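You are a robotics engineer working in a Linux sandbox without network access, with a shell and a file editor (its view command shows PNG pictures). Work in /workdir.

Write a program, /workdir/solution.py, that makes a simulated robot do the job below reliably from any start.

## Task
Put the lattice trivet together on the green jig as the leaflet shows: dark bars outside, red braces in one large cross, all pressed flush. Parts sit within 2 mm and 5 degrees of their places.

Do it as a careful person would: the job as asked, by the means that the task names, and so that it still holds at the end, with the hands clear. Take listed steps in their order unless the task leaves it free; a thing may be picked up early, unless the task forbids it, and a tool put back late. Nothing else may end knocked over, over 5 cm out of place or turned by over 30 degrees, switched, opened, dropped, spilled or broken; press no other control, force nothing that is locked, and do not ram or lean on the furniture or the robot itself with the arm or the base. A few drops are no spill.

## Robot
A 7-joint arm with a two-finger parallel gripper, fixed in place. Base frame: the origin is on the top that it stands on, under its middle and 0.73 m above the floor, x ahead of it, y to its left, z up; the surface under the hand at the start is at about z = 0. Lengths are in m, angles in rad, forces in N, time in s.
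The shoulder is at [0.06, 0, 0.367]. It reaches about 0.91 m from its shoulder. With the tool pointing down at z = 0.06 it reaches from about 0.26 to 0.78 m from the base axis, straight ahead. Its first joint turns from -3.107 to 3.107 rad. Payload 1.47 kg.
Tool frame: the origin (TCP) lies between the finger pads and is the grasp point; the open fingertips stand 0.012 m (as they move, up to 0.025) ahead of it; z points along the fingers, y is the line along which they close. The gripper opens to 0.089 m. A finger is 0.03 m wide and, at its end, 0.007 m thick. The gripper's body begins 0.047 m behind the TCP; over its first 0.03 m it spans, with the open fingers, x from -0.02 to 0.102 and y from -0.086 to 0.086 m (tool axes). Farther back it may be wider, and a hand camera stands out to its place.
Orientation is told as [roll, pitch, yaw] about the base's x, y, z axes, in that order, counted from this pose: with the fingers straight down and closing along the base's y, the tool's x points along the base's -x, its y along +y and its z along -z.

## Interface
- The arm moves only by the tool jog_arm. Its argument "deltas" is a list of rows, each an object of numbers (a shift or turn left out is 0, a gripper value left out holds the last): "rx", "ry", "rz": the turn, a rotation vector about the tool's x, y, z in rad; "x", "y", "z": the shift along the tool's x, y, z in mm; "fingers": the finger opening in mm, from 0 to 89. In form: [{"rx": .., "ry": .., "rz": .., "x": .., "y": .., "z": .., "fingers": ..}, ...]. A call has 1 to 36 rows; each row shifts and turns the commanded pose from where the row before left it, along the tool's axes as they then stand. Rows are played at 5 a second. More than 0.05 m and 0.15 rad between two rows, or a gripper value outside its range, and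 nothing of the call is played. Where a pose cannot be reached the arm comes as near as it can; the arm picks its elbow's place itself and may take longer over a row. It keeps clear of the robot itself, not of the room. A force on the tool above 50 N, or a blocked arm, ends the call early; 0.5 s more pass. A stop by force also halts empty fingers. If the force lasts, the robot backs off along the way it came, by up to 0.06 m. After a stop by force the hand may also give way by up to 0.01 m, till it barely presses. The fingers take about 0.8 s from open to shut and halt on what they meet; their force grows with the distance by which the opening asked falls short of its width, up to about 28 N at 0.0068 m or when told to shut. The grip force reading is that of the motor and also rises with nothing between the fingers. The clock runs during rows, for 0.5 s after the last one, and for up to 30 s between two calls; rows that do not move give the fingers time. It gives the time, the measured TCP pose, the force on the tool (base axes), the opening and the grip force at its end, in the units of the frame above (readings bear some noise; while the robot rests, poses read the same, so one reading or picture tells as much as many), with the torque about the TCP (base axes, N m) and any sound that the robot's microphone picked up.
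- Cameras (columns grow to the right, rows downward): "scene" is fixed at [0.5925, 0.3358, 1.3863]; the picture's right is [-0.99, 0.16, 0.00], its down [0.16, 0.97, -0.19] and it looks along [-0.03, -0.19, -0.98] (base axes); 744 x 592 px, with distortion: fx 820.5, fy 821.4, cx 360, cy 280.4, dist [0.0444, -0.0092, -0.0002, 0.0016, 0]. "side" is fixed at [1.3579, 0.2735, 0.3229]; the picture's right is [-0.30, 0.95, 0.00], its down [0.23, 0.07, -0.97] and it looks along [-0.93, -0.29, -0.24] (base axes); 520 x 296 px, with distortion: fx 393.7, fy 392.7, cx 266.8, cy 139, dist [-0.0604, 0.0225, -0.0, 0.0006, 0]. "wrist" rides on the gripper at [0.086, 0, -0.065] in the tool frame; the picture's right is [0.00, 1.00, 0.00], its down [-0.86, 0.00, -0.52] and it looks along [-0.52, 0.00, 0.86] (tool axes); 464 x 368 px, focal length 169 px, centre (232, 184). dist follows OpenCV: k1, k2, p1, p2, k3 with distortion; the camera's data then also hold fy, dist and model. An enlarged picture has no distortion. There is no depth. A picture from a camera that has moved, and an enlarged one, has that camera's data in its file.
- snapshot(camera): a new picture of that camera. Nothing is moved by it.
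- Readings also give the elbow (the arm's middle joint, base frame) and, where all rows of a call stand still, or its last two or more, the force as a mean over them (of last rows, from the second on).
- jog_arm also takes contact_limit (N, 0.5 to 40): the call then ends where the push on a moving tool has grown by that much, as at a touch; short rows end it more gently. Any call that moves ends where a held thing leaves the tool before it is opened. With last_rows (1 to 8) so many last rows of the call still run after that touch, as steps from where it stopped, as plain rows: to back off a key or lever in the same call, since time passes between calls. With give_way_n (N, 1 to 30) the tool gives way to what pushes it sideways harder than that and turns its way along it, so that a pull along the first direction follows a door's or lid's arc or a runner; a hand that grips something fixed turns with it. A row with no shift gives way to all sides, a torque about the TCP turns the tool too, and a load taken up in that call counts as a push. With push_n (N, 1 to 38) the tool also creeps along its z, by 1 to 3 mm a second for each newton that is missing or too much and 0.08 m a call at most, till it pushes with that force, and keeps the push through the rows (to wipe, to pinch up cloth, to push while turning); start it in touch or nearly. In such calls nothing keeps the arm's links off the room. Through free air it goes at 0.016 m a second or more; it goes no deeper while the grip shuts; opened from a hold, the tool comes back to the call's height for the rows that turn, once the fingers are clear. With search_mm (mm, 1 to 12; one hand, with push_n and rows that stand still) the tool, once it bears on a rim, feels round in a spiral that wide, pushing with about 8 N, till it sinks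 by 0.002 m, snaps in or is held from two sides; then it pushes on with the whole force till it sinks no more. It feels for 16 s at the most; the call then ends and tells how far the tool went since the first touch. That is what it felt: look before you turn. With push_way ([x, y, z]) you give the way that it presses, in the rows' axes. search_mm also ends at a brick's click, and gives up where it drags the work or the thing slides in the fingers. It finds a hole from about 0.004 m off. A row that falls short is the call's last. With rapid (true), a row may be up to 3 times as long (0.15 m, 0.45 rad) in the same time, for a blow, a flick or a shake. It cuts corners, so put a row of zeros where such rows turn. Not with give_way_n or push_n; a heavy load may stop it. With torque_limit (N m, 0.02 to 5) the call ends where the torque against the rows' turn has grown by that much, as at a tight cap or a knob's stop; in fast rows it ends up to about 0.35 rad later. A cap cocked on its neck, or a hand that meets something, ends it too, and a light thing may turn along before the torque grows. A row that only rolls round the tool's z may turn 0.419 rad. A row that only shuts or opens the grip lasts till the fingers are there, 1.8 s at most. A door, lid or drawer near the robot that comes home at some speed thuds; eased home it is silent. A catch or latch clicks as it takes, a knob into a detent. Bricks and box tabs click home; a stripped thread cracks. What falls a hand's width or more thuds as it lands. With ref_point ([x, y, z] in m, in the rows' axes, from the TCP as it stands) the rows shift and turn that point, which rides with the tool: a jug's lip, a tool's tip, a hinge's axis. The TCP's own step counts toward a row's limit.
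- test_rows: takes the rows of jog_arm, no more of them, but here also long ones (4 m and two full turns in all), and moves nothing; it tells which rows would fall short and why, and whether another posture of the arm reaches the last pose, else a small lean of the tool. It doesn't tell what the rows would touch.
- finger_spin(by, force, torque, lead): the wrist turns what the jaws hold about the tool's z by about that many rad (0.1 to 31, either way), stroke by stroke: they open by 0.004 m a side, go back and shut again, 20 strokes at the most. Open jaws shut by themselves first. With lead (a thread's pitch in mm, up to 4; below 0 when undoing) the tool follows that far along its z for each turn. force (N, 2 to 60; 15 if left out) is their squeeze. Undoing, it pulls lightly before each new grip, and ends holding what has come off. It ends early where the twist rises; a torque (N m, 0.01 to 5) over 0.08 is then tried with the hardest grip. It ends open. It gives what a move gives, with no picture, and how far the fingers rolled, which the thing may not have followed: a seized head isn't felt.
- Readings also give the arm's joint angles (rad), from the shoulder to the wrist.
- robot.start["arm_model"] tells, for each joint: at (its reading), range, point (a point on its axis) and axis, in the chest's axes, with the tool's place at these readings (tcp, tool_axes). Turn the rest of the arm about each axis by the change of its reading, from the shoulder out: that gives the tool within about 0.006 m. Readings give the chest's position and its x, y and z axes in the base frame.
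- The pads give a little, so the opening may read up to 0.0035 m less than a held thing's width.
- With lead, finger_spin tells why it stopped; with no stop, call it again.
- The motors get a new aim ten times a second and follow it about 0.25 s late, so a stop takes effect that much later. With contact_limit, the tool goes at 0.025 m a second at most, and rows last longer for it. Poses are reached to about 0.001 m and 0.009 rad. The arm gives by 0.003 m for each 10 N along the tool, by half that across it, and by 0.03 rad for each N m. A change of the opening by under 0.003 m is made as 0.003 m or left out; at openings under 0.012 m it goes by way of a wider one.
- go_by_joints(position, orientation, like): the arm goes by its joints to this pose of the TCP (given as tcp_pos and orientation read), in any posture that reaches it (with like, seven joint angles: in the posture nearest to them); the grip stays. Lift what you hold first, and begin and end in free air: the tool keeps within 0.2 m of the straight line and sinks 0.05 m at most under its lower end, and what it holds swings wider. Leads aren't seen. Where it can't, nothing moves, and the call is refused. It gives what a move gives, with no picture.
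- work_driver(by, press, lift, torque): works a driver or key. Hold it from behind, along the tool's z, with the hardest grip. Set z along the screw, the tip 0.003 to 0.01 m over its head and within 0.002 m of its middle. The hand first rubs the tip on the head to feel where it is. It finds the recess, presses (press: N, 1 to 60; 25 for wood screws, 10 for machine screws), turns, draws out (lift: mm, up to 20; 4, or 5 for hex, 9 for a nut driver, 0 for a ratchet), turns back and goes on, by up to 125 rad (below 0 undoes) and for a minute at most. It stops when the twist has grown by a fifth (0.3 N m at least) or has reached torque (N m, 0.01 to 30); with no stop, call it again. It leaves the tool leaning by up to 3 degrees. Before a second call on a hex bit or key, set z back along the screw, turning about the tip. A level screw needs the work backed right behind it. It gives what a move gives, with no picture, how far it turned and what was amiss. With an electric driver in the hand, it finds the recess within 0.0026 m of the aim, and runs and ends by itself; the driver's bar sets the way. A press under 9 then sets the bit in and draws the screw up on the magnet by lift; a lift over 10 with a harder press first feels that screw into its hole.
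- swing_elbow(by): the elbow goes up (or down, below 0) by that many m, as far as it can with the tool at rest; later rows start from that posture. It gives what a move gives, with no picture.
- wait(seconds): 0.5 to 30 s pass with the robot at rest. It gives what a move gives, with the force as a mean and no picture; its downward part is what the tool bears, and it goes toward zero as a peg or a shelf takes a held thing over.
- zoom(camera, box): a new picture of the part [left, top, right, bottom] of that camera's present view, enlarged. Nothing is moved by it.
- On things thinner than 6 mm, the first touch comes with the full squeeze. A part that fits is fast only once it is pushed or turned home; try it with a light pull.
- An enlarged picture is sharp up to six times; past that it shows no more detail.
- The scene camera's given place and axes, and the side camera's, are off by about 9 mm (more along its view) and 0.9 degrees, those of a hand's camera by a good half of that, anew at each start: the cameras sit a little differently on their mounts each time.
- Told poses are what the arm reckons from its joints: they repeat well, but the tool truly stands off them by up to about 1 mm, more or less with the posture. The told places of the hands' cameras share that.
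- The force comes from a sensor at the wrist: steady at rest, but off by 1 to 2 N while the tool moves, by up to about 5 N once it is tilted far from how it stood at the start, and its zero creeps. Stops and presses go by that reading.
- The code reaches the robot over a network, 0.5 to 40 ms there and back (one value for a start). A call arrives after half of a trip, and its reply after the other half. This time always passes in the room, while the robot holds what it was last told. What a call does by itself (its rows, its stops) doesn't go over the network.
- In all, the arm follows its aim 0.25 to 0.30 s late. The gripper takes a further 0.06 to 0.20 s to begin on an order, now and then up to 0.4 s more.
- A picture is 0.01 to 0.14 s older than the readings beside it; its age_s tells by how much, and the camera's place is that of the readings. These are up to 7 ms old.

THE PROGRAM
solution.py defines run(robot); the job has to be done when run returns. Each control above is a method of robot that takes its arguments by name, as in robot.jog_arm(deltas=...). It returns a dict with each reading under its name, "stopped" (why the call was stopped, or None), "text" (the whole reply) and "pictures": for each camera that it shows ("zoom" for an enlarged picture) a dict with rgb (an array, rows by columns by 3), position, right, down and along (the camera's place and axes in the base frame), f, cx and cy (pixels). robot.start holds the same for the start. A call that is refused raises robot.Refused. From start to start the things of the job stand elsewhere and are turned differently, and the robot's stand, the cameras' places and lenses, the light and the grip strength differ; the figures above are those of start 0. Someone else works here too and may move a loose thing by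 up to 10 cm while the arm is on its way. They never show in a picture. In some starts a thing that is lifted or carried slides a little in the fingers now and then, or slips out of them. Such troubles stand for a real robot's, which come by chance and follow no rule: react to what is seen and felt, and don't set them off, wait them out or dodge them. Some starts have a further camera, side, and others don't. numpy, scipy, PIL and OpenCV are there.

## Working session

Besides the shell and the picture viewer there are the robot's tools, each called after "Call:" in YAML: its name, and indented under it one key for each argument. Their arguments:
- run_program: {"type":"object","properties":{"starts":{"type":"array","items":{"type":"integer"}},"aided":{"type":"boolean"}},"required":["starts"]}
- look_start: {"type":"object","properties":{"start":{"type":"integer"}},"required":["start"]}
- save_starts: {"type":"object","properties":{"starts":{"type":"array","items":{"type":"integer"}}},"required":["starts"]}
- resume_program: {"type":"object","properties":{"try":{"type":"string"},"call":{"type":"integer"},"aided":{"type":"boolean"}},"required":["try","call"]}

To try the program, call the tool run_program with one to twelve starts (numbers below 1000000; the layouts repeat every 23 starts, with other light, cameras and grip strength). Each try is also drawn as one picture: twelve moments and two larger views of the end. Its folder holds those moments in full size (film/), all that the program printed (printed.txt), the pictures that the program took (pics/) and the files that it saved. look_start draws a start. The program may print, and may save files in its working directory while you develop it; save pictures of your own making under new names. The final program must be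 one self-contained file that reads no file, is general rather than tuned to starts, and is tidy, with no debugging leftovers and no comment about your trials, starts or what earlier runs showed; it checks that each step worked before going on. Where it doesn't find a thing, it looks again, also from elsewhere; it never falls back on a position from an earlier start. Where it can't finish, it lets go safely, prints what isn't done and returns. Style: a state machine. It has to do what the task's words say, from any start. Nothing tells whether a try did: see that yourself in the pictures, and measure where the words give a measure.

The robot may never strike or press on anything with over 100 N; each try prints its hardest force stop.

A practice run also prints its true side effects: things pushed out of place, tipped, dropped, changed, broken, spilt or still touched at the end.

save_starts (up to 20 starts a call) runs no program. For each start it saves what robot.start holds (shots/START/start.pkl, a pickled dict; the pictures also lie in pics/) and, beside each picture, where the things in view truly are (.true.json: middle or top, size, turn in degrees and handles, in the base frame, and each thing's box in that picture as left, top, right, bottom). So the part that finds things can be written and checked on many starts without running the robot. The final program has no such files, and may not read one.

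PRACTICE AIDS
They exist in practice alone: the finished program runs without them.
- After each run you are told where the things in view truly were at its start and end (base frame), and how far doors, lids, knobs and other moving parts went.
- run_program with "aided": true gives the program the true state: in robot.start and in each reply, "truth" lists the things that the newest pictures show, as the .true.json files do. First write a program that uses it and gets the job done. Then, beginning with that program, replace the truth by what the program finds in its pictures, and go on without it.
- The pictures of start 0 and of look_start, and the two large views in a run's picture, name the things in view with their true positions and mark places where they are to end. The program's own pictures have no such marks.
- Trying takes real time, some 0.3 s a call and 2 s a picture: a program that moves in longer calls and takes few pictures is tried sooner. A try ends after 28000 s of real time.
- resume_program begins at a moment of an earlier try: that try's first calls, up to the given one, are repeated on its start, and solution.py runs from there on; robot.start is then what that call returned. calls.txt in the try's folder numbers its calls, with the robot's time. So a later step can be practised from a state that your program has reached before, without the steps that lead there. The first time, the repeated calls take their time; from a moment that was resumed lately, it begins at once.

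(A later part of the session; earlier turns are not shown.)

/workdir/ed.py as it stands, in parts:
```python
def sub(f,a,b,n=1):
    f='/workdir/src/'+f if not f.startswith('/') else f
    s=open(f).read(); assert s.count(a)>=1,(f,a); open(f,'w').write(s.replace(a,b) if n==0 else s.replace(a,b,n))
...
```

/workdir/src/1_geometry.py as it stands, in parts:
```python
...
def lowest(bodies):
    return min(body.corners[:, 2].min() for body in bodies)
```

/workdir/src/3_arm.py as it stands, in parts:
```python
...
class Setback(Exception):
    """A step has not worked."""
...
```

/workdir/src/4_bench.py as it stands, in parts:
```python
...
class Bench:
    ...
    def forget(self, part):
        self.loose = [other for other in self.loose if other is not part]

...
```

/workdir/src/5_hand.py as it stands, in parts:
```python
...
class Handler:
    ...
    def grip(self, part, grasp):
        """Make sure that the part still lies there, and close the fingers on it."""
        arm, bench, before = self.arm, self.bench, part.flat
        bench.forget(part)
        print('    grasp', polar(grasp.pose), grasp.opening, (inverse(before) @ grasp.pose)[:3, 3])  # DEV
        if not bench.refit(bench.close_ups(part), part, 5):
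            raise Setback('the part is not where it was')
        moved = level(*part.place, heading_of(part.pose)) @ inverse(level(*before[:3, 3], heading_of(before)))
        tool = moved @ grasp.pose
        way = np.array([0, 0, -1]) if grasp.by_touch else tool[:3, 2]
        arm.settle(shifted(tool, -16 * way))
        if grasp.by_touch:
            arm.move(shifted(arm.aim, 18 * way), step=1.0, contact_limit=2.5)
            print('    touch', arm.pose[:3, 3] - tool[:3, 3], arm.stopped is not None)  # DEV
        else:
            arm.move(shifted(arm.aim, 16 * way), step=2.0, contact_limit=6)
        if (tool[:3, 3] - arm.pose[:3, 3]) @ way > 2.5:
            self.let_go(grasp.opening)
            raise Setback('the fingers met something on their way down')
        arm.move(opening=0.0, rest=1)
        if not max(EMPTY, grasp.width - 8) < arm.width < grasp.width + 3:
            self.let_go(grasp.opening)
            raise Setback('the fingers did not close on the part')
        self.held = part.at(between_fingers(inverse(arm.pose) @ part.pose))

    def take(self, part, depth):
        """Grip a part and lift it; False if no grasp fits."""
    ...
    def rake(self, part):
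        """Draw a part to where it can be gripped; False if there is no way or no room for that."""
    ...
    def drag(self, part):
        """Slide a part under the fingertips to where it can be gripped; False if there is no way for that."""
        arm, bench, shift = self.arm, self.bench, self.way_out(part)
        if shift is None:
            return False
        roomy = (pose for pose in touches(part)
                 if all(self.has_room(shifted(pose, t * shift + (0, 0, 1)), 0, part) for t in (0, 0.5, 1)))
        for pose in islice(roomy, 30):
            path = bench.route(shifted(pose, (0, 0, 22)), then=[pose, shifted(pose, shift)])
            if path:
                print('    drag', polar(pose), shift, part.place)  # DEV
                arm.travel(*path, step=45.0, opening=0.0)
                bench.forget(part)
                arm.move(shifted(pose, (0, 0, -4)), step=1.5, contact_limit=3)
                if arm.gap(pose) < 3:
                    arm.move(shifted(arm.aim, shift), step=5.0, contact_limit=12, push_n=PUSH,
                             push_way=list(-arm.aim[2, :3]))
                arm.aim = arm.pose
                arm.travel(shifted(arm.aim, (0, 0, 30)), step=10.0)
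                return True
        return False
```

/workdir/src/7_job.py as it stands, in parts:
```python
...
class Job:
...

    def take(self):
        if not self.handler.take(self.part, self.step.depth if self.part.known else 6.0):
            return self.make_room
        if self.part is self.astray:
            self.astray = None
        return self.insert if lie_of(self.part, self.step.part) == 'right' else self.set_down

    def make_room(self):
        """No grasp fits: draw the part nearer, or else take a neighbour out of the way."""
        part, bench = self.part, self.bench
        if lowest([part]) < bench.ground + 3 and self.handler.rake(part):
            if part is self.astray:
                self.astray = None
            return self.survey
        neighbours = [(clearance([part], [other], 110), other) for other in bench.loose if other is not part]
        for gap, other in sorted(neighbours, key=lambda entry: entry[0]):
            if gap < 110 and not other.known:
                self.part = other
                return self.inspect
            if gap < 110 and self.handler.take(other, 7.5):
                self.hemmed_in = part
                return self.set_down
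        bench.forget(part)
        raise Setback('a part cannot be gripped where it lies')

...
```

```bash
cd /workdir && cat src/4_bench.py src/6_fit.py
```

```text
# ---------------------------------------------------------------- what is on the bench

COLOURS = ('dark', 'light', 'red')
TRAVEL_OPENING = 24.0
HIGH = 350.0


def square(middle, reach, z=0.0):
    return np.array([(middle[0] + x, middle[1] + y, z) for x in (-reach, reach) for y in (-reach, reach)])


def section(body, start, end):
    """The corners of a body's box between two places along it."""
    _, width, height = body.shape.size / 2
    return apply(body.pose, box(start, end, -width, width, -height, height).reshape(-1, 3))


def sweep(stops, step):
    """Poses a row apart on a way that runs through polar stops."""
    path = []
    for a, b in zip(stops, stops[1:]):
        change = b - a
        length = norm(change[:3] * (1, max(a[0], b[0]), 1))
        count = int(np.ceil(max(length / step, (abs(change[1] + change[3]) + norm(change[4:])) / 0.13) - 1e-6))
        path += [from_polar(*(a + change * (i + 1) / count)) for i in range(count)]
    return path


class Bench:
    """Finds the jig, the leaflet and the parts, and moves the hand among them."""

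    def __init__(self, arm):
        self.arm = arm
        self.jig = None
        self.furniture = [Body(STAND, np.eye(4))]
        self.loose, self.placed = [], []
        self.scene_views, self.stray_eyes = [], []
        self.parkings = 0

    @property
    def ground(self):
        return self.jig.place[2] - PLATE[2]

    def solids(self, without=None):
        return [body for body in [self.jig] + self.placed + self.loose if body is not without]

    def obstacles(self, without=None):
        return self.solids(without) + self.furniture

    def over_jig(self, z, roll=0.0, back=0.0):
        radius, azimuth = polar(self.jig.pose @ DOWN)[:2]
        return from_polar(radius, azimuth, z, roll) @ frame((-back, 0, 0))

    def route(self, goal, held=None, then=()):
        """A free way to a pose, as low as the things on the bench allow; `held` is in the tool frame."""
        opening = max(round(self.arm.width), TRAVEL_OPENING)

        def movers(pose):
            return hand_at(pose, opening) + ([held.at(pose @ held.pose)] if held else [])

        def is_free(pose):
            return in_reach(pose, FULL_STRETCH) and clearance(movers(pose), self.furniture) > 5

        if not is_free(goal):
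            return None
        tops = [self.jig.place[2] + HEIGHT] + [part.corners[:, 2].max() for part in self.loose]
        floor = max(tops) + (9 if held else 13)
        start, end, hub = polar(self.arm.aim), polar(goal), polar(self.over_jig(0))
        for height in (0, 120, 190, 270, HIGH):
            a, b = start.copy(), end.copy()
            a[2] = max(height, a[2] + max(0, floor - lowest(movers(self.arm.aim))))
            b[2] = max(height, b[2] + max(0, floor - lowest(movers(goal))))
            over = [np.r_[hub[:2], max(a[2], b[2]), roll, 0, 0] for roll in (a[3], b[3])]
            for stops in ([], [np.r_[b[:3], a[3], b[4:]]], [np.r_[a[:3], b[3], a[4:]]], over):
                stops = [a, *stops, b]
                across = sweep(stops, 16 if held else 40)
                if all(is_free(pose) and lowest(movers(pose)) > floor - 3 for pose in across):
                    up, down = sweep([start, a], 16), sweep([b, end], 16)
                    path = up + up[-1:] + across + across[-1:] * bool(down) + down + [goal]
                    follows, arrives = self.arm.try_out(path + list(then))
                    if follows or not arrives:
                        return path if follows else None
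        return None

    def go(self, goal, held=None):
        path = self.route(goal, held)
        if path is None:
            raise Setback('there is no free way')
        self.arm.travel(*path, step=45.0)

    def untwist(self, held=None):
        """Bring a twisted arm back to its plain posture, high over the bench."""
        if not self.arm.twisted:
            return
        azimuth = polar(self.over_jig(0))[1]
        plain = from_polar(360, azimuth, HIGH)
        for pose in (plain, from_polar(360, azimuth, HIGH, polar(self.arm.aim)[3]), from_polar(440, azimuth, 250)):
            path = self.route(pose, held)
            if path:
                self.arm.travel(*path, step=45.0)
                break
        else:
            self.arm.move(shifted(self.arm.aim, (0, 0, HIGH - self.arm.aim[2, 3])))
        if self.arm.twisted:
            self.arm.straighten(plain)

    def find_jig_from_afar(self):
        arm = self.arm
        radius, azimuth, _, roll, _, _ = polar(arm.pose)
        arm.travel(from_polar(radius, azimuth, HIGH, roll))
        for swing in (0.0, 0.5, -0.5, 1.0):
            if swing:
                arm.straighten(from_polar(330, azimuth + swing, HIGH))
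            self.scene_views = [arm.look('scene')]
            pose = find_jig(self.scene_views[0], PLATE[2])
            if pose is not None:
                self.jig = Body(JIG, pose, 'green')
                return
        raise Setback('the jig is not in sight')

    def measure_jig(self):
        """Feel the jig's height, then fit its pose and the hand camera's mount to views from all round."""
        arm = self.arm
        arm.straighten(self.over_jig(HIGH, back=40))
        arm.travel(self.over_jig(200, back=40), opening=TRAVEL_OPENING)
        view = arm.look('wrist')
        view.gains = arm.gains['wrist'] = white_balance(view.raw)
        pose = find_jig(view, self.jig.place[2])
        if pose is None:
            raise Setback('the hand camera does not see the jig')
        self.jig.pose = pose
        arm.travel(self.over_jig(PLATE[2] + tip_length(0) + 18), opening=0.0)
        if arm.move(shifted(arm.aim, (0, 0, -33)), step=1.0, rest=0, contact_limit=4):
            raise Setback('the jig was not felt')
        self.jig.pose[2, 3] = arm.pose[2, 3] - tip_length(0)
        views = []
        for roll, z in ((0.0, 150), (1.5, 120), (-1.5, 120)):
            arm.travel(shifted(arm.aim, (0, 0, 20)), self.over_jig(z, roll, back=20), opening=TRAVEL_OPENING)
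            views += [arm.look('wrist', square(apply(self.jig.pose, (x, y, 0)), 40, self.jig.place[2]))
                      for x in (-80, 80) for y in (-70, 70)]
        support = fit(views, [self.jig], [], (10, 10, 0.1, 0.001, 0.001, 0.05), (10, 6, 3, 2, 1.2, 0.8, 0.8),
                      (5, 5, 5, 0.015, 0.015, 0.015))
        print('    jig', support, self.jig.place, turn_of(self.jig.pose), (views[0].mount - arm.told_mount)[:3, 3], turn_of(inverse(arm.told_mount) @ views[0].mount))  # DEV
        if support < 0.4:
            raise Setback('the jig does not match its pictures')
        arm.mount = views[0].mount

    def align_scene_camera(self):
        """Correct the fixed camera by the jig, and find the leaflet in its pictures."""
        arm = self.arm
        radius, azimuth = polar(self.over_jig(0))[:2]
        arm.travel(self.over_jig(HIGH))
        for swing in (0.7, -0.7):
            arm.travel(*sweep([polar(arm.aim), np.array([300, azimuth + swing, HIGH, 0, 0, 0])], 40), step=45.0)
            self.scene_views.append(arm.look('scene'))
        poses = [pose for pose in (find_jig(view, self.jig.place[2]) for view in self.scene_views) if pose is not None]
        seen = self.jig.at(poses[-1])
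        if abs(wrap(heading_of(seen.pose) - heading_of(self.jig.pose))) > np.pi / 2:
            seen.pose = seen.pose @ level(0, 0, 0, np.pi)
        s = fit(self.scene_views, [seen], [], (8, 8, 12, 0.008, 0.008, 0.03), (8, 5, 3, 2, 2))
        print('    scene', s, seen.place - self.jig.place, turn_of(inverse(seen.pose) @ self.jig.pose))  # DEV
        arm.scene_error = self.jig.pose @ inverse(seen.pose) @ arm.scene_error
        for view in self.scene_views:
            view.carrier = arm.scene_error
        leaflet = find_leaflet(self.scene_views, self.jig, self.ground)
        if leaflet is None:
            raise Setback('the leaflet is not in sight')
        self.furniture += [leaflet, Body(BEHIND_LEAFLET, leaflet.pose)]

    def note_parts(self, views, middle, reach):
        """Forget the parts that the views show to be gone and add those that are new."""
        def is_gone(part):
            half = 0.4 * part.shape.size[0]
            spots = [(x, y, 0) for x in np.linspace(-half, half, 9) for y in range(-10, 11, 4)]
            return share(views, apply(part.flat, spots), BARE) > 0.85

        def is_same(part, pose):
            along, across, _ = np.abs(apply(inverse(part.flat), pose[:3, 3]))
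            return along < 0.3 * part.shape.size[0] and across < 11

        self.loose = [part for part in self.loose if not is_gone(part)]
        for colour in COLOURS:
            for pose in find_parts(views, colour, middle, reach, self.ground + HEIGHT / 2, self.furniture[:2], [self.jig]):
                if not any(part.colour == colour and is_same(part, pose) for part in self.loose):
                    self.loose.append(Body(PLAIN_BRACE if colour == 'red' else BAR, pose, colour))

    def survey(self):
        """Move the arm aside, each time to another place, and look over the bench with the fixed camera."""
        radius, azimuth = polar(self.over_jig(0))[:2]
        leaflet_side = np.sign(wrap(polar(self.furniture[1].pose @ DOWN)[1] - azimuth))
        swing = (-0.9, 0.7, -0.4, 0.3)[self.parkings % 4] * leaflet_side
        self.parkings += 1
        self.go(from_polar(300, np.clip(azimuth + swing, -1.9, 1.9), HIGH))
        self.scene_views = [self.arm.look('scene', square(self.jig.place + (x, y, 0), 250))
                            for x in (-250, 250) for y in (-250, 250)]
        self.note_parts(self.scene_views, self.jig.place, 560)

    def scan(self):
        """Look over the bench with the hand camera, for what the fixed camera misses."""
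        azimuth = polar(self.over_jig(0))[1]
        for roll, swing in product((0.0, 2.3), (-0.8, 0.0, 0.8)):
            path = self.route(from_polar(480, azimuth + swing, 300, roll))
            if path:
                self.arm.travel(*path, step=45.0, opening=TRAVEL_OPENING)
                middle = self.arm.pose[:3, 3] * (1, 1, 0)
                views = [self.arm.look('wrist', square(middle + (x, y, 0), 150)) for x in (-140, 140) for y in (-140, 140)]
                self.note_parts(views, middle, 290)

    def side_view(self, part, tried):
        """The way to a pose from which the hand camera sees a part's side."""
        arm, options = self.arm, []
        now, azimuth = polar(arm.aim), polar(part.flat @ DOWN)[1]
        tangent = np.array([np.sin(azimuth), -np.cos(azimuth), 0])
        for eighths, side, along, lean in product(range(8), (-100, 100, -70, 70), (0, -45, 45), (0, 0.3, 0.6, -0.4)):
            eye = apply(part.flat, (along, side, 150))
            pose = frame(turn=lean * tangent) @ level(0, 0, 0, heading_of(part.pose) + eighths * np.pi / 4) @ DOWN
            pose[:3, 3] = eye - pose[:3, :3] @ arm.mount[:3, 3]
            if in_reach(pose):
                radius, _, _, roll, _, _ = polar(pose)
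                cost = (15 * abs(roll - now[3]) + 10 * abs(roll) + 25 * bool(eighths % 4) + 0.3 * abs(along) - abs(side)
                        + 100 * abs(lean) + max(0, 270 - radius) + sum(max(0, 150 - norm(eye - old)) for old in tried))
                options.append((cost, pose))
        points = apply(part.pose, part.shape.points[::3])
        for most_hidden in (0.1, 0.5, np.inf):
            for _, pose in sorted(options, key=lambda option: option[0]):
                lens = arm.lens('wrist', pose)
                hidden = cast(self.solids(part) + self.furniture[:2], lens.eye, points - lens.eye)[0] < 1
                if lens.sees(points).all() and hidden.mean() < most_hidden:
                    path = self.route(pose)
                    if path:
                        return path
        raise Setback('a part cannot be seen from the side')

    def close_ups(self, part):
        half = part.shape.size[0] / 2
        ends = [(-half, 0), (0, half)] if part.shape is BAR else [(-half, half)]
        return [self.arm.look('wrist', section(part, *end), 16) for end in ends]

    def inspect(self, part):
        """Look at a part from the side, to tell its shape and pose. False if it is there but stays unclear."""
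        tried = []
        while len(tried) < 2:
            self.arm.travel(*self.side_view(part, tried), step=45.0, opening=TRAVEL_OPENING)
            views = self.close_ups(part) + [self.arm.look('wrist', square(part.place, 100))]
            tried.append(views[0].eye)
            self.note_parts(views, part.place, 170)
            if part not in self.loose:
                return True
            for other in self.loose:
                if other is not part and not other.known and 0 < clearance([part], [other], 60) < 60:
                    self.refit(views, other, 8)
            found = identify(views, part, self.solids(part), self.ground)
            if found:
                self.replace(part, found)
                return True
        return False

    def replace(self, rough, found):
        """List a part in place of its rough sighting, and of any other sighting of it."""
        self.loose = [found] + [part for part in self.loose if part is not rough and (
            part.colour != found.colour or found.distance(part.place[None])[0] > 2)]

    def locate_stray(self, rough):
        """Look from three sides for a part that may lie on other things. Gives it, or None."""
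        self.forget(rough)
        found = None
        for border in (160 - rough.shape.size[0] / 2, 30):
            views, guess = [], found or rough
            for _ in range(3):
                self.arm.travel(*self.side_view(guess, self.stray_eyes[-4:]), step=45.0, opening=TRAVEL_OPENING)
                views.append(self.arm.look('wrist', guess.corners, border))
                self.stray_eyes.append(views[-1].eye)
            found = find_stray(views, guess, self.solids(), self.ground) or found
            if found is None:
                return None
        self.replace(rough, found)
        return found

    def forget(self, part):
        self.loose = [other for other in self.loose if other is not part]

    def refit(self, views, part, reach):
        """Bring a loose part's pose up to date, if the views show it near where it was."""
        moved, others = part.at(part.pose), self.solids(part)
        reaches = [r for r in (8, 5, 3, 1.5, 1, 0.8) if r <= reach]
        support = fit(views, [moved], others, lying_spread(part.pose, reach, 0.01 * reach), reaches)
        wrong = mismatch(views, moved, others)
        print('    refit', part.colour, round(support, 2), round(wrong, 3), round(end_support(views, moved, others), 2), moved.place - part.place)  # DEV
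        if support < 0.35 or wrong > (0.2 if end_support(views, moved, others) > 0.4 else 0.03):
            return False
        part.pose = moved.pose
        return True

    def is_in_place(self, part):
        """Whether the hand camera sees a part on the jig where it should be."""
        self.arm.set_fingers(TRAVEL_OPENING)
        seen = part.at(part.pose)
        return self.refit(self.close_ups(part), seen, 3) and norm(seen.corners - part.corners).max() < 2
# ---------------------------------------------------------------- fitting a part

@dataclass
class Step:
    name: str
    part: Body
    entry: float
    depth: float


def leaflet_steps():
    """The parts in the leaflet's order: each in the jig's frame, with the height at which it
    enters its place and how far the fingers may reach down its sides."""
    steps = []
    for layer, heading, side_up, entry, depth in (('lower', 0, np.eye(4), 6, 10), ('upper', np.pi / 2, DOWN, HEIGHT, 7.5)):
        for colour, line in zip(('dark', 'dark', 'light', 'light'), LINES[[0, 3, 1, 2]]):
            pose = level(0, 0, HEIGHT / 2, heading) @ frame((0, line, 0)) @ side_up
            steps.append(Step(f'{layer} {colour} bar', Body(BAR, pose, colour, True), entry, depth))
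    for name, heading, side_up in (('lower', np.pi / 4, np.eye(4)), ('upper', -np.pi / 4, DOWN)):
        pose = level(0, 0, HEIGHT / 2, heading) @ side_up
        steps.append(Step(f'{name} middle brace', Body(NOTCHED_BRACE, pose, 'red', True), HEIGHT, 6.0))
    for x, y in product((-PITCH, PITCH), repeat=2):
        pose = level(x, y, HEIGHT / 2, np.arctan2(y, x))
        steps.append(Step('corner brace', Body(PLAIN_BRACE, pose, 'red', True), HEIGHT, 6.0))
    return steps


def lie_of(part, wanted):
    """How a part of the wanted kind lies: 'right', 'side' or 'upside down'. None for any other part."""
    if not (part.known and part.colour == wanted.colour and part.shape is wanted.shape):
        return None
    upright = part.pose[2, 2] * wanted.pose[2, 2]
    if abs(upright) < 0.7:
        return 'side'
    return 'right' if upright > 0 or part.shape is PLAIN_BRACE else 'upside down'


class Fitter:
    """Sets the held part into its place on the jig and presses it home."""

    def __init__(self, arm, bench, handler):
        self.arm, self.bench, self.handler = arm, bench, handler

    def release_height(self, seat):
        """How far above its seat the part is let go: the fingers cannot open inside a cell."""
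        held, bench = self.handler.held, self.bench
        if held.shape is BAR:
            return 0.0
        fingers = Body(finger_shape(18), bench.jig.pose @ seat @ inverse(held.pose))
        return bench.jig.place[2] + HEIGHT + 1.0 - lowest([fingers])

    def seats(self, step):
        """The ways round in which the part can go to its place as it is held, in the jig's frame."""
        held, bench = self.handler.held, self.bench
        if abs(held.pose[0, 0]) < 0.9 or abs(held.pose[0, 3]) > 12:
            return []
        seat = step.part.pose @ (np.eye(4) if self.handler.carried.pose[2, 2] * step.part.pose[2, 2] > 0 else DOWN)
        found = []
        for seat in (seat, seat @ HALF_TURN):
            height = self.release_height(seat)
            tool = shifted(bench.jig.pose @ seat @ inverse(held.pose), (0, 0, height))
            room = clearance([Body(finger_shape(20), tool)], [bench.jig] + bench.placed, 2)
            if height < 10.5 and room > 0.5 and -tool[2, 2] > np.cos(0.15) and in_reach(tool):
                found.append((abs(polar(tool)[3]), seat))
        return [seat for _, seat in sorted(found, key=lambda entry: entry[0])]

    def carry_over(self, step):
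        """Bring the part over its place. Gives its seat, or None if it is not held well for that."""
        held, bench = self.handler.held, self.bench
        for seat in self.seats(step):
            tool = bench.jig.pose @ seat @ inverse(held.pose)
            path = bench.route(shifted(tool, (0, 0, step.entry + 6)), held, then=[tool])
            if path:
                self.arm.travel(*path, step=45.0)
                return seat
        return None

    def sight(self, seat):
        """Measure the held part and the lattice in the same pictures; gives the tool's pose with the part seated."""
        arm, bench, handler = self.arm, self.bench, self.handler
        part = handler.carried
        views = bench.close_ups(part) + [arm.look('wrist', square(part.place, 70, bench.jig.place[2]))]
        handler.measure_held(views)
        lattice = [body.at(body.pose) for body in [bench.jig] + bench.placed]
        support = fit(views, lattice, [handler.carried] + bench.loose, (1, 1, 0.3, 0.001, 0.001, 0.003), (2, 1.2, 0.8, 0.8))
        d = inverse(bench.jig.pose) @ lattice[0].pose  # DEV
        print('    lattice', round(support, 2), d[:3, 3], 1000 * turn_of(d))  # DEV
        return lattice[0].pose @ seat @ inverse(handler.held.pose)

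    def insert(self, step, seat):
        """Lower the part into its place."""
        arm = self.arm
        tool = self.sight(seat)
        release = self.release_height(seat)
        arm.settle(shifted(tool, (0, 0, step.entry + 3)))
        e = inverse(tool) @ arm.pose  # DEV
        print('    err', e[:3, 3], 1000 * turn_of(e), 'release', release)  # DEV
        if not self.feel_in(tool[2, 3] + release, 0.0 if release else 2.5):
            arm.travel(shifted(tool, (0, 0, step.entry + 6)), step=4.0)
            self.handler.held.known = False
            raise Setback('the part did not go in')

    def feel_in(self, goal, overshoot):
        """Lower the tool to a height. Where the part bears on a rim, go the way that the rim pushes it,
        or else try beside that place."""
        arm = self.arm
        first, zero, m0 = arm.aim, arm.force, arm.moment
        beside = [(0.8, 0), (-0.8, 0), (0, 0.7), (0, -0.7), (1.6, 0), (-1.6, 0)]
        for attempt in range(10):
            arm.move(shifted(arm.aim, (0, 0, goal - overshoot - arm.aim[2, 3])), step=1.0, contact_limit=4)
            touch = arm.pose[2, 3]
            print('    above', touch - goal, (inverse(first) @ arm.pose)[:2, 3], (inverse(first) @ arm.aim)[:2, 3])  # DEV
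            if touch - goal < (1.3 if attempt < 3 else 4.3):
                return True
            arm.move(shifted(arm.aim, (0, 0, -2)), step=1.0, rest=3)
            push = (arm.force - zero) * (1, 1, 0)
            print('      push', arm.pose[2, 3] - goal, (inverse(first) @ arm.pose)[:2, 3], (arm.force - zero) @ first[:3, :3], (arm.moment - m0) @ first[:3, :3])  # DEV
            if norm(push) > 0.8:
                aside = shifted(arm.aim, push / norm(push) * min(0.9, 0.3 + 0.2 * norm(push)))
            elif arm.pose[2, 3] < touch - 1.4:
                continue
            elif beside:
                aside = first @ frame((*beside.pop(0), 0))
            else:
                break
            aside = shifted(aside, (0, 0, touch + 1.5 - aside[2, 3]))
            arm.move(shifted(arm.aim, (0, 0, 3)), aside, step=3.0, rest=0)
        return False

    def press(self, part, force):
        """Press on a part's middle with the shut fingertips; gives how far it stands above the flush height."""
        arm = self.arm
        flush = level(*part.place[:2], self.bench.jig.place[2] + HEIGHT + tip_length(0), heading_of(part.pose))
        tool = min((flush @ DOWN, flush @ HALF_TURN @ DOWN), key=lambda pose: arm.gap(pose) + 1000 * (not in_reach(pose)))
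        if arm.gap(tool) > 40:
            self.bench.go(shifted(tool, (0, 0, 30)))
        arm.travel(shifted(tool, (0, 0, 13)), opening=0.0, rest=5)
        arm.move(shifted(tool, (0, 0, -3 - force / 3)), step=1.5, contact_limit=force)
        proud = arm.pose[2, 3] - tool[2, 3]
        print('    proud', force, proud)  # DEV
        arm.travel(shifted(tool, (0, 0, 30)), step=10.0)
        return proud
```

```bash
cd /workdir && cat src/2_vision.py; cat build.py; cat tail_drop2.py; cat dev_common.py
```

```text
# ---------------------------------------------------------------- vision

SWELL, CREASE = 0.05, 0.25
BARE = ('table', 'green')
TABLE_TINT = np.exp([-0.135, 0.0, 0.135])
RED_KEY, GREEN_KEY = np.array([1.0, -1.0, 0.0]), np.array([0.0, 1.0, -1.0])


def told_camera_pose(picture):
    pose = np.eye(4)
    axes = np.c_[picture['right'], picture['down'], picture['along']]
    pose[:3, :3] = Rotation.from_matrix(axes).as_matrix()
    pose[:3, 3] = 1000 * np.asarray(picture['position'])
    return pose


def white_balance(rgb):
    """Gains that give the blue table top its usual tint."""
    pixels = cv2.blur(rgb.astype(np.float32), (5, 5)).reshape(-1, 3) + 4
    pixels = pixels[pixels[:, 1] > 50]
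    blueness = np.log(pixels[:, 2] / pixels[:, 0]) + np.log(pixels[:, 2] / pixels[:, 1])
    table = np.median(pixels[blueness > np.percentile(blueness, 95) - 0.12], axis=0)
    return TABLE_TINT * table[1] / table


class View:
    """A picture with its camera; `carrier` is the pose that the camera is mounted on."""

    def __init__(self, picture, gains, carrier, mount, hand=()):
        self.raw, self.gains = picture['rgb'], gains
        self.f = picture['f']
        self.centre = np.array([picture['cx'], picture['cy']]) - 0.5
        self.size = np.array(self.raw.shape[1::-1])
        self.carrier, self.mount, self.hand = carrier, mount, list(hand)

    @cached_property
    def rgb(self):
        return (self.raw * self.gains).astype(np.float32)

    @property
    def pose(self):
        return self.carrier @ self.mount

    @property
    def eye(self):
        return self.pose[:3, 3]

    def project(self, points):
        local = apply(inverse(self.pose), points)
        return self.centre + self.f * local[..., :2] / np.maximum(local[..., 2:], 1)

    def rays(self, pixels):
        rays = np.c_[(pixels - self.centre) / self.f, np.ones(len(pixels))] @ self.pose[:3, :3].T
        return rays / norm(rays)[:, None]

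    def holds(self, points, border=4):
        pixels = self.project(points)
        return ((pixels > border) & (pixels < self.size - border)).all(-1)

    def sees(self, points, hidden=()):
        return self.holds(points) & (cast(self.hand + list(hidden), self.eye, points - self.eye)[0] > 1)

    def cover(self, bodies):
        """The pixels that the bodies take up."""
        mask = np.zeros(self.size[::-1], np.uint8)
        for body in bodies:
            for solid in body.shape.solids:
                corners = apply(body.pose, solid.reshape(-1, 3))
                corners = corners[(corners - self.eye) @ self.pose[:3, 2] > 10]
                if len(corners) > 2:
                    hull = cv2.convexHull(np.round(16 * self.project(corners)).astype(np.int32))
                    cv2.fillConvexPoly(mask, hull, 1, shift=4)
        return mask > 0

    @cached_property
    def masks(self):
        """The pixels of each colour, by the logarithms of red and blue over green."""
        rgb = cv2.GaussianBlur(self.rgb, (0, 0), 0.9) + 3
        r, b = np.log(rgb[..., 0] / rgb[..., 1]), np.log(rgb[..., 2] / rgb[..., 1])
        blue = (r < -0.03) & (b > 0.03)
        bright = rgb[..., 1] / (np.median(rgb[blue, 1]) if blue.mean() > 0.02 else 105.0)
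        green = (r + 0.4 * b < -0.15) & (b < -0.03) & (bright > 0.2)
        red = (r > 0.33) & (r + 0.55 * b > 0.29)
        shaded = (bright < 0.65) & (b > -0.18)
        return {'green': green, 'red': red,
                'table': (r + 0.4 * b < -0.03) & (r < 0.01) & ((b > 0.03) | shaded) & (bright > 0.22) & ~green,
                'white': (np.abs(r - 0.02) < 0.08) & (np.abs(b + 0.02) < 0.09) & (bright > 0.7),
                'light': (b < -0.18) & (r > 0) & (r + 0.4 * b < 0.065) & (bright > 0.3),
                'dark': (r > 0.05) & (r + 0.6 * b > 0.025) & ~red & (bright < 1.25) & (rgb[..., 0] > 18)}

    def from_above(self, mask, grid, hidden=()):
        """A mask of this picture, read off at the points of a grid."""
        if hidden:
            mask = mask & ~cv2.dilate(self.cover(hidden).astype(np.uint8), np.ones((3, 3))).astype(bool)
        pixels = self.project(grid).astype(np.float32)
        return cv2.remap(mask.astype(np.float32), pixels, None, cv2.INTER_LINEAR) > 0.5


def share(views, points, colours, hidden=()):
    """Of the points that are in view, the share that shows one of the colours; nan if few are."""
    seen, shown = np.zeros((2, len(points)), bool)
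    for view in views:
        here = view.sees(points, hidden)
        columns, rows = np.round(view.project(points[here])).astype(int).T
        shown[here] |= np.any([view.masks[colour][rows, columns] for colour in colours], axis=0)
        seen |= here
    return shown[seen].mean() if seen.mean() > 0.3 else np.nan


def ground_grid(middle, reach, step, z):
    steps = np.arange(-reach, reach, step)
    x, y = np.meshgrid(middle[0] + steps, middle[1] + steps)
    return np.dstack([x, y, np.full_like(x, z)])


def best_rectangle(points, length, width, cell, headings):
    """The rectangle that holds most points: its middle, its heading and the count."""
    best = (None, None, -1)
    for heading in headings:
        axes = level(0, 0, 0, heading)[:2, :2]
        local = points @ axes
        low = local.min(0) - cell
        cells = np.round((local - low) / cell).astype(int)
        counts = np.zeros(cells.max(0) + 2, np.float32)
        np.add.at(counts, tuple(cells.T), 1)
        window = (int(width / cell) | 1, int(length / cell) | 1)
        sums = cv2.boxFilter(counts, -1, window, normalize=False, borderType=cv2.BORDER_CONSTANT)
        sums = cv2.GaussianBlur(sums, (0, 0), 1.5)
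        if sums.max() > best[2]:
            peak = np.array(np.unravel_index(sums.argmax(), sums.shape))
            best = (axes @ (low + cell * peak), heading, sums.max())
    return best


def find_parts(views, colour, middle, reach, z, furniture, hidden):
    """Rough poses of the bars or braces of one colour that lie about a place."""
    cell = 1.5
    length = (PLAIN_BRACE if colour == 'red' else BAR).size[0]
    grid = ground_grid(middle, reach, cell, z)
    mask = np.any([v.from_above(v.masks[colour], grid, v.hand + furniture + hidden) for v in views], axis=0)
    mask = cv2.morphologyEx(mask.astype(np.uint8), cv2.MORPH_OPEN, np.ones((3, 3)))
    count, labels = cv2.connectedComponents(cv2.dilate(mask, np.ones((11, 11))))
    least, found = 5.5 * length / cell ** 2, []
    for label in range(1, count):
        points = grid[(labels == label) & (mask > 0)][:, :2]
        while least < len(points) < 25 * least:
            place, heading, filled = best_rectangle(points, length, 14, cell, np.radians(np.arange(0, 180, 2)))
            along, across = np.abs((points - place) @ level(0, 0, 0, heading)[:2, :2]).T
            own = (along < length / 2 + 12) & (across < 13)
            if filled < least:
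                break
            (x, y), sides, angle = cv2.minAreaRect(points[own].astype(np.float32))
            pose = level(x, y, z, np.radians(angle + 90 * (sides[1] > sides[0])))
            beside = np.array(list(product(np.linspace(-0.5, 0.5, 7) * length, range(16, 41, 6), [0])))
            bare = [share(views, apply(pose, side * beside), BARE, furniture) for side in (-1, 1)]
            if max(sides) > 0.6 * length and not np.less(bare, 0.25).any() and np.greater(bare, 0.4).any():
                found.append(pose)
            points = points[~own]
    return found


def find_jig(view, z):
    """The jig's rough pose, from the largest green patch of its size."""
    grid = ground_grid(SHOULDER, 1000, 2.5, z)
    mask = view.from_above(view.masks['green'], grid, view.hand).astype(np.uint8)
    count, labels = cv2.connectedComponents(cv2.morphologyEx(mask, cv2.MORPH_OPEN, np.ones((5, 5))))
    for label in sorted(range(1, count), key=lambda k: -(labels == k).sum()):
        (x, y), sides, angle = cv2.minAreaRect(grid[labels == label][:, :2].astype(np.float32))
        if np.all(np.abs(np.sort(sides) - np.sort(PLATE[:2])) < 25):
            return level(x, y, z, np.radians(angle + 90 * (sides[1] > sides[0])))
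    return None


def find_leaflet(views, jig, z):
    """The leaflet's pose, from the line beside the jig where the table gives way to white paper."""
    cell = 2.5
    grid = ground_grid(jig.place, 560, cell, z)
    paper, table = (np.any([v.from_above(v.masks[colour], grid, v.hand) for v in views], axis=0)
                    for colour in ('white', 'table'))
    paper &= ~table
    best = (0, None)
    for side, skew in product((0, np.pi), np.radians(np.arange(-14, 14.1, 1))):
        base = level(*jig.place[:2], z, heading_of(jig.pose) + side + skew)
        x, y = np.meshgrid(np.arange(-400, 400, cell), np.arange(110, 400, cell))
        spots = (apply(base, np.dstack([x, y, 0 * x])) - grid[0, 0])[..., :2].astype(np.float32) / cell
        white, blue = (cv2.blur(cv2.remap(m.astype(np.float32), spots, None, cv2.INTER_LINEAR), (1, 3))
                       for m in (paper, table))
        edge = cv2.blur(white[4:] * blue[:-4], (int(LEAFLET_WIDTH / cell), 1), borderType=cv2.BORDER_CONSTANT)
        row, column = np.unravel_index(edge.argmax(), edge.shape)
        if edge.max() > best[0]:
            best = (edge.max(), base @ frame((x[0, column], y[row + 2, 0], 0)))
    return Body(LEAFLET, best[1]) if best[0] > 0.55 else None


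def trace_edges(view, body, others, reach, outline_only):
    """Look across each visible edge of a body for steps in the picture.

    Gives the edge points, the directions in which they are measured, the side on which the body
    lies (0 at a crease), and for each point the three clearest steps: their offsets and strengths.
    """
    eye, bodies = view.eye, [body] + others + view.hand
    points = apply(body.pose, body.shape.points)
    tangents = body.shape.tangents @ body.pose[:3, :3].T
    across = np.cross(points - eye, tangents)
    keep = view.holds(points, 5 - 4 * reach * outline_only) & (norm(across) > 0.3 * norm(points - eye))
    points, tangents, across = points[keep], tangents[keep], across[keep] / norm(across[keep])[:, None]
    if len(points) == 0:
        return None
    depth = norm(points - eye)
    (run_a, normal_a, hit_a), (run_b, normal_b, hit_b) = (
        cast(bodies, eye, (points + side * across - eye) / depth[:, None]) for side in (0.03, -0.03))
    unlike = [other.colour == 'green' or body.colour == 'red' != other.colour for other in others]
    unlike = np.array([False] + unlike + [False] * len(view.hand) + [True])
    outline = ((hit_a == 0) & unlike[hit_b]) | ((hit_b == 0) & unlike[hit_a])
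    inward = np.where(hit_a != hit_b, np.where(hit_a == 0, 1, -1), np.sign(run_b - run_a) * (np.abs(run_a - run_b) > 2))
    crease = (normal_a * normal_b).sum(1) < 0.95
    keep = (np.abs(np.minimum(run_a, run_b) - depth) < 0.3) & (outline if outline_only else crease | (inward != 0))
    if not keep.any():
        return None
    points, tangents, across, outline, inward = (a[keep] for a in (points, tangents, across, outline, inward))
    cut = body.shape.rounding * np.minimum(np.abs(across @ body.pose[:3, :3]).sum(1) - 1, 0.41)
    points = points + across * (inward * cut)[:, None]

    pixel = np.median(depth[keep]) / view.f
    count = int(np.ceil(reach / pixel)) + 3
    offsets = pixel * np.arange(-count, count + 1)
    spots = (points[:, None, None] + tangents[:, None, None] * np.linspace(-1, 1, 5)[:, None, None]
             + across[:, None, None] * offsets[:, None])
    pixels = view.project(spots).astype(np.float32).reshape(len(points), -1, 2)
    strips = cv2.remap(view.rgb, pixels, None, cv2.INTER_LINEAR, borderMode=cv2.BORDER_REPLICATE)
    slope = gaussian_filter1d(strips.reshape(len(points), 5, -1, 3).mean(1), 1.0, axis=1, order=1)
    key = GREEN_KEY if body.colour == 'green' else RED_KEY
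    strength = np.where(outline[:, None], inward[:, None] * (slope @ key), 0.5 * norm(slope))

    before, here, after = strength[:, 1:-3], strength[:, 2:-2], strength[:, 3:-1]
    peaks = np.where((here >= before) & (here > after) & (here > 0.9), here, 0)
    exact = offsets[2:-2] + 0.5 * pixel * (before - after) / np.minimum(before - 2 * here + after, -1e-6)
    order = np.argsort(-peaks, axis=1)[:, :3]
    return points, across, inward, np.take_along_axis(exact, order, 1), np.take_along_axis(peaks, order, 1)


def twist_rows(pose, points, directions):
    """How points move along their directions when a pose shifts and turns about its own axes."""
    directions = directions @ pose[:3, :3]
    return np.c_[directions, np.cross(apply(inverse(pose), points), directions)]


def fit(views, bodies, others, spread, reaches, mount_spread=None):
    """Move the bodies as one till their edges lie on those in the pictures.

    `spread` tells how far their pose may be off, as shifts and turns about the axes
    of the first; `reaches` how far to search in each pass. With `mount_spread` the
    camera's mount is fitted too. Gives the share of edge points that found an edge.
    """
    prior = 1 / np.maximum(np.r_[spread, mount_spread or np.zeros(6), SWELL], 1e-5) ** 2
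    total, support = np.zeros(13), 0.0
    for reach in reaches:
        rows, offsets, strengths = [], [], []
        for view, body in product(views, bodies):
            traced = trace_edges(view, body, [b for b in bodies if b is not body] + others, reach, reach > 1.3)
            if traced:
                points, across, inward, offset, strength = traced
                rows.append(np.c_[twist_rows(bodies[0].pose, points, across),
                                  -twist_rows(view.pose, points, across), inward])
                offsets.append(offset)
                strengths.append(strength)
        if sum(map(len, rows)) < 12:
            return 0.0
        rows, offsets, strengths = np.vstack(rows), np.vstack(offsets), np.vstack(strengths)
        index, change, total[12] = np.arange(len(rows)), np.zeros(13), 0.0
        trust = np.where(rows[:, 12], 1.0, CREASE) * min(1, 60 / len(rows)) / 0.15 ** 2
        for width in reach * np.array([0.8, 0.6, 0.45, 0.35, 0.25, 0.2]):
            misses = offsets - (rows @ change)[:, None]
            choice = (np.sqrt(strengths) / (1 + (misses / width) ** 2)).argmax(1)
            miss, seen = misses[index, choice], strengths[index, choice] > 0
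            weight = trust * seen / (1 + (miss / width) ** 2) ** 2
            change += np.linalg.solve((rows.T * weight) @ rows + np.diag(prior),
                                      rows.T @ (weight * miss) - prior * (total + change))
        support = np.mean(seen & (np.abs(miss) < max(0.45, reach / 3)))
        total += change
        motion = bodies[0].pose @ frame(change[:3], change[3:6]) @ inverse(bodies[0].pose)
        for body in bodies:
            body.pose = motion @ body.pose
        for view in views:
            view.mount = view.mount @ frame(change[6:9], change[9:12])
    return support


def end_support(views, part, others):
    """The share of a part's end edges that show where they should; long edges tell nothing of a shift along it."""
    found = []
    for traced in filter(None, (trace_edges(view, part, others, 1.0, True) for view in views)):
        points, across, _, _, strength = traced
        at_end = np.abs(apply(inverse(part.pose), points)[:, 0]) > part.shape.size[0] / 2 - 5
        found += list(strength[at_end & (np.abs(across @ part.pose[:3, 0]) > 0.3), 0] > 0)
    return np.mean(found) if len(found) > 2 else 1.0


def mismatch(views, body, others):
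    """The area about a body where its colour and its outline disagree, as a share of its own."""
    wrong = area = 0.0
    for view in views:
        own, scale = view.cover([body]), norm(body.place - view.eye) / view.f
        near = cv2.dilate(own.astype(np.uint8), np.ones((2 * int(2.5 / scale) + 1,) * 2)) > 0
        free, coloured = ~view.cover(view.hand), view.masks[body.colour]
        in_front = [other for other in others if other.colour != 'green' and other.place[2] > body.place[2] - 5]
        missing = own & ~coloured & (view.masks['table'] | view.masks['green'] | ~view.cover(in_front))
        spare = near & ~own & coloured & ~view.cover([other for other in others if other.colour == body.colour])
        differs = ((missing | spare) & free).astype(np.uint8)
        wrong += cv2.morphologyEx(differs, cv2.MORPH_OPEN, np.ones((3, 3))).sum() * scale ** 2
        area += (own & free).sum() * scale ** 2
    return wrong / area if area > 60 else 1.0


def lying_spread(pose, shift, turn):
    """A spread for `fit` that lets a part slide and turn on what it lies on."""
    upright = np.abs(pose[2, :3])
    return np.r_[shift * (1 - upright) + 0.5 * upright, 0.003 * (1 - upright) + turn * upright]


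def readings(views, rough, others, ground=None):
    """Each shape and side up that a part may have, fitted to the views and rated; the best first.

    Without a `ground` to lie on, the part may be propped up on other things.
    """
    rated = []
    for shape, quarters in product((PLAIN_BRACE, NOTCHED_BRACE) if rough.colour == 'red' else (BAR,),
                                   np.arange(0, 4, 0.5) if ground is None else range(4)):
        if shape is PLAIN_BRACE and quarters >= 2:
            continue
        pose = rough.flat @ frame(turn=(quarters * np.pi / 2, 0, 0))
        if ground is None:
            spread = (8, 5, 5, 0.2, 10 / shape.size[0], 10 / shape.size[0])
        else:
            pose[2, 3] = ground + shape.size[2 - quarters % 2] / 2
            spread = lying_spread(pose, 8, 0.1)
        part = Body(shape, pose, rough.colour)
        support = fit(views, [part], others, spread, (8, 5, 3, 1.5, 1, 0.8))
        rated.append((mismatch(views, part, others) + 0.15 * (1 - support), part))
    print('    id', part.colour, part.place.round(1), np.array([r[0] for r in rated]))  # DEV
    return sorted(rated, key=lambda entry: entry[0])


def identify(views, rough, others, ground):
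    """Tell a lying part's shape and which side is up. Gives the fitted part, or None if it is unclear."""
    (best, part), (second, _) = readings(views, rough, others, ground)[:2]
    part.known = True
    return part if best < 0.13 and second - best > 0.018 else None


def find_stray(views, rough, others, ground):
    """A part that may lie on other things, from the space that shows its colour from all sides."""
    cell, length = 2.5, rough.shape.size[0]
    grid = np.vstack([ground_grid(rough.place, 200, cell, ground + z) for z in np.arange(2, 58, cell)])
    alike = [other for other in others if other.colour == rough.colour]
    coloured = np.all([view.from_above(view.masks[rough.colour], grid) for view in views], axis=0)
    unexplained = np.sum([view.from_above(view.masks[rough.colour], grid, alike) for view in views], axis=0)
    points = grid[coloured & (unexplained >= 2)]
    least = 0.2 * rough.shape.size.prod() / cell ** 3
    print('    stray', len(points), least)  # DEV
    if len(points) < least:
        return None
    place, heading, _ = best_rectangle(points[:, :2], length, 14, cell, np.radians(np.arange(0, 180, 3)))
    base = level(*place, 0, heading)
    along, across, z = apply(inverse(base), points).T
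    own = (np.abs(along) < length / 2 + 8) & (np.abs(across) < 11)
    if own.sum() < least or np.ptp(along[own]) < 0.6 * length:
        return None
    middle = np.percentile(along[own], (2, 98)).mean()
    (yaw, rise), (aside, height) = np.polyfit(along[own] - middle, np.c_[across, z][own], 1)
    pose = base @ level(middle, aside, height, np.arctan(yaw)) @ frame(turn=(0, -np.arctan(rise), 0))
    wrong, part = readings(views, rough.at(pose), others)[0]
    print('    stray at', pose[:3, 3], rise, part.place, part.pose[2, :3], wrong)  # DEV
    return part if wrong < 0.5 else None
import glob,sys,pickle,zlib,base64
# build.py [dev] [tail.py] [RUN:CALL]
s=''.join(open(f).read() for f in sorted(glob.glob('/workdir/src/[1-8]_*.py')))
if len(sys.argv)>1:
    s+=open('/workdir/dev_common.py').read()
    for a in sys.argv[1:]:
        if a.endswith('.py'): s+=open(a).read()
        elif ':' in a:
            run,n=a.split(':'); c=pickle.load(open(glob.glob(f'/workdir/runs/{run}*')[0]+'/check.pkl','rb'))[int(n)]
            s+='\nRESUME=%r\n'%base64.b64encode(zlib.compress(pickle.dumps((int(n),c)))).decode()
else: s=''.join(l for l in s.splitlines(True) if '# DEV' not in l)
open('/workdir/solution.py','w').write(s.rstrip()+'\n'); compile(s,'s','exec'); print(len(s.split('\n')),'lines')
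import random
_carry = Fitter.carry_over
DONE = set(); RNG = None
def carry_over(self, step):
    global RNG
    arm, bench = self.arm, self.bench
    RNG = RNG or random.Random(int(abs(bench.jig.place[0] * 1000)))
    k = len(bench.placed)
    if k in DONE or RNG.random() > (0.8 if k > 7 else 0.0): DONE.add(k); return _carry(self, step)
    held = self.handler.held
    for seat in self.seats(step):
        tool = bench.jig.pose @ seat @ inverse(held.pose)
        path = bench.route(shifted(tool, (0, 0, step.entry + 6)), held, then=[tool])
        if path:
            DONE.add(k)
            near = [i for i, p in enumerate(path) if norm((p[:3, 3] - bench.jig.place)[:2]) < 110]
            i = max(1, RNG.choice(near) - 1)
            first = max(0, i - 8)
            if first: arm.travel(*path[:first], step=45.0)
            part = (path + path[-1:] * 5)[first:i + 4]
            rows = [dict(r, fingers=0.0 if first + j < i else 22.0) for j, r in enumerate(rows_along(arm.aim, part))]
            arm.read(arm.robot.jog_arm(deltas=rows)); arm.aim = arm.last_grip = arm.pose; arm.gripping = False; arm.opening = 22.0
            print('INJECT', i, len(path))
            raise Setback('injected')
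    return None
Fitter.carry_over = carry_over


# ======== DEV
import pickle, time, io, base64, zlib, traceback
np.set_printoptions(precision=3, suppress=True, linewidth=200)
SHAPES = dict(BAR=BAR, PLAIN_BRACE=PLAIN_BRACE, NOTCHED_BRACE=NOTCHED_BRACE, JIG=JIG, LEAFLET=LEAFLET, STAND=STAND, BEHIND_LEAFLET=BEHIND_LEAFLET)
import builtins
_out = open('log.txt', 'w')
def print(*a, **k): builtins.print(*a, file=_out, flush=True)
def say(*a): print(*a); builtins.print(*a)
def freeze(o):
    if isinstance(o, Shape): return ('@shape', next((k for k, v in SHAPES.items() if v is o), 'BAR'))
    if isinstance(o, Body): return ('@body', freeze(o.shape), o.pose, o.colour, o.known)
    if isinstance(o, list): return [freeze(x) for x in o if not isinstance(x, View)]
    if isinstance(o, dict): return {k: freeze(x) for k, x in o.items()}
    return o if isinstance(o, (np.ndarray, int, float, str, type(None), np.floating, np.integer)) else '@skip'
def thaw(o):
    if isinstance(o, tuple): return SHAPES[o[1]] if o[0] == '@shape' else Body(thaw(o[1]), *o[2:])
    if isinstance(o, list): return [thaw(x) for x in o]
    if isinstance(o, dict): return {k: thaw(x) for k, x in o.items() if not (isinstance(x, str) and x == '@skip')}
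    return o
CHECK = {}
def checkpoint(job):
    n = job.arm.robot.n
    CHECK[n] = {k: freeze({a: b for a, b in vars(o).items() if a != 'first_pictures'}) for k, o in (('arm', job.arm), ('bench', job.bench))}
    CHECK[n]['first'] = {k: dict({a: b for a, b in p.items() if a != 'rgb'}, shape=p['rgb'].shape) for k, p in job.arm.first_pictures.items()}
    print('CHECKPOINT', n)
class Spy:
    def __init__(s, robot, verbose=True):
        s.r = robot; s.start = robot.start; s.Refused = robot.Refused; s.n = 0; s.verbose = verbose; s.pics = 0; s.t = 0
    def __getattr__(s, name):
        def call(**kw):
            s.n += 1
            r = getattr(s.r, name)(**kw)
            if name == 'zoom': s.pics += 1
            if 'tcp_pos' in r: s.t = r['time_s']; s.last = r
            if s.verbose and name == 'test_rows' and 'fall short' in r['text']: print('   #%d test' % s.n, r['text'][:200].replace('\n', ' | '))
            if s.verbose and 'tcp_pos' in r:
                extra = {k: v for k, v in kw.items() if k not in ('deltas', 'like', 'position', 'orientation')}
                snd = {k: v for k, v in r.items() if k not in ('stopped', 'text', 'time_s', 'tcp_pos', 'orientation', 'wrist_force', 'moment', 'width', 'grasp_force', 'joint angles', 'elbow', 'chest position', 'chest axes', 'pictures') and 'joints allow' not in k and 'stopped in' not in k}
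                print('   #%d %s n%d' % (s.n, name[:3], len(kw.get('deltas', []))), extra or '', (1000 * np.array(r['tcp_pos'])).round(1), 'F', r['wrist_force'], 'w', round(1000 * r['width'], 1), 'M', r['moment'], 'q', np.round(r['joint angles'], 1), 't', r['time_s'], (r['stopped'] or '').replace('the force on the tool changed by as much as was asked; the commanded pose now lies on the row\'s line, as far along as the tool got', 'touch'), snd or '')
            return r
        return call
LOG = []
_look = Arm.look
def look(self, camera, *a, **k):
    v = _look(self, camera, *a, **k)
    LOG.append(dict(cam=camera, n=self.robot.n, jpg=cv2.imencode('.png', v.raw)[1], gains=v.gains, f=v.f, cx=v.centre[0] + .5, cy=v.centre[1] + .5, carrier=v.carrier.copy(), mount=v.mount.copy(), w=round(self.width)))
    return v
Arm.look = look
def save_log(): pickle.dump(LOG, open('log.pkl', 'wb')); pickle.dump(CHECK, open('check.pkl', 'wb'))

RESUME = None
def make_job(robot):
    robot = Spy(robot)
    if RESUME is None:
        job = Job(robot); return job, job.calibrate
    n, c = pickle.loads(zlib.decompress(base64.b64decode(RESUME))); robot.n = n
    start = dict(robot.wait(seconds=0.5)); start['pictures'] = {k: dict(p, rgb=np.full(p['shape'], (90, 110, 130), np.uint8)) for k, p in c['first'].items()}
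    robot.start = start; job = Job(robot)
    vars(job.arm).update(thaw(c['arm'])); vars(job.bench).update(thaw(c['bench']))
    return job, job.survey
def run(robot):
    t0 = time.time(); job, state = make_job(robot); r = job.arm.robot
    try: main(job, state)
    except Exception: say(traceback.format_exc()[-700:])
    save_log()
    say('placed', len(job.bench.placed), 'real %d cpu %d calls %d pics %d t %d' % (time.time() - t0, time.process_time(), r.n, r.pics, r.t))
def main(job, state): job.work(state)
```

```bash
cd /workdir && cp -r src src_bak5 && cat ed.py && python3 - <<'EOF'
from ed import *
sub(J, '''    def take(self):
        if not self.handler.take(''', '''    def take(self):
        if len(self.handler.tried_grasps) > 1 and self.handler.rake(self.part):
            return self.find_again
        if not self.handler.take(''')
sub(J, '''        """No grasp fits: draw the part nearer, or else take a neighbour out of the way."""
        part, bench = self.part, self.bench
        if lowest([part]) < bench.ground + 3 and self.handler.rake(part):
            if part is self.astray:
                self.astray = None
            return self.survey
''', '''        """No grasp fits: draw the part nearer, or take a neighbour out of the way, or slide it free."""
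        part, bench = self.part, self.bench
        if self.handler.rake(part):
            return self.find_again
''')
sub(J, '''        bench.forget(part)
        raise Setback('a part cannot be gripped where it lies')
''', '''        if self.handler.drag(part):
            return self.find_again
        bench.forget(part)
        raise Setback('a part cannot be gripped where it lies')

    def find_again(self):
        """Look where a part has come to lie after it was slid along the table."""
        self.handler.tried_grasps = []
        self.bench.forget(self.part)
        return self.rescue if self.part is self.astray else self.survey
''')
sub(H, '''        arm, bench = self.arm, self.bench
        for pose, way in islice((rake for rake''', '''        arm, bench = self.arm, self.bench
        if not bench.is_on_table(part):
            return False
        for pose, way in islice((rake for rake''')
sub(H, '''        if shift is None:
            return False''', '''        if shift is None or not bench.is_on_table(part):
            return False''')
sub(B, '''    def solids(self, without=None):''', '''    def is_on_table(self, part):
        return lowest([part]) < self.ground + 3

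    def solids(self, without=None):''')
EOF
grep -n "bench.forget(part)" src/5_hand.py
```

```text
def sub(f,a,b,n=1):
    f='/workdir/src/'+f if not f.startswith('/') else f
    s=open(f).read(); assert s.count(a)>=1,(f,a); open(f,'w').write(s.replace(a,b) if n==0 else s.replace(a,b,n))
G,V,A,B,H,F,J='1_geometry.py 2_vision.py 3_arm.py 4_bench.py 5_hand.py 6_fit.py 7_job.py'.split()
162:        bench.forget(part)
315:                bench.forget(part)
351:                bench.forget(part)
```

```bash
cd /workdir && python3 - <<'EOF'
from ed import *
sub(J, '''        self.handler.tried_grasps = []
        self.bench.forget(self.part)
        return self.rescue if self.part is self.astray else self.survey
''', '''        self.handler.tried_grasps = []
        if self.part is self.astray:
            self.astray = None
        return self.survey
''')
EOF
python3 build.py dev tail_drop2.py; cat sm.py; cat lg.sh
```

```text
1925 lines
import sys,glob,re
for d in sorted(glob.glob('/workdir/runs/'+sys.argv[1]+'*')):
    out=[]; n=0
    for l in open(d+'/log.txt'):
        w=l.split()
        if not w: continue
        if l.startswith('   #'):
            n=w[0]
            if w[1]=='go_' and len(out)>0: out.append('JOINTS')
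            if 'stopped' in l and 'touch' not in l and ' test ' not in l and 'left the tool' not in l: out.append('\n  %s <%s>'%(n,l[l.index('stopped'):].strip()[:90]))
            m=re.search(r"'(sound[^']*|heard[^']*)': (.*?)[,}]",l)
            if m: out.append('(%s)'%m.group(2))
        elif w[0]=='STATE':
            if w[1]=='take': out.append('T'+w[2])
            elif w[1] not in ('choose','insert','press','recover','inspect','calibrate'): out.append(w[1])
        elif w[0]=='push': out.append('p')
        elif w[0]=='proud' and abs(float(w[2]))>0.8: out.append('PROUD%.1f'%float(w[2]))
        elif w[0]=='held' and w[1]=='SLID': out.append('SLID(%s %s)'%(n,' '.join(w[2:5])))
        elif not l.startswith(' ') and w[0] not in ('CHECKPOINT','The'): out.append('\n  %s [%s]'%(n,l.strip()[:80]))
    print(d.split('/')[-1],' '.join(out))
#!/bin/bash
# lg.sh RUN [pattern] : the log without call lines
grep -vE "^   #|CHECKPOINT|STATE choose| refit| id " /workdir/runs/$1*/log.txt | cut -c1-170
```

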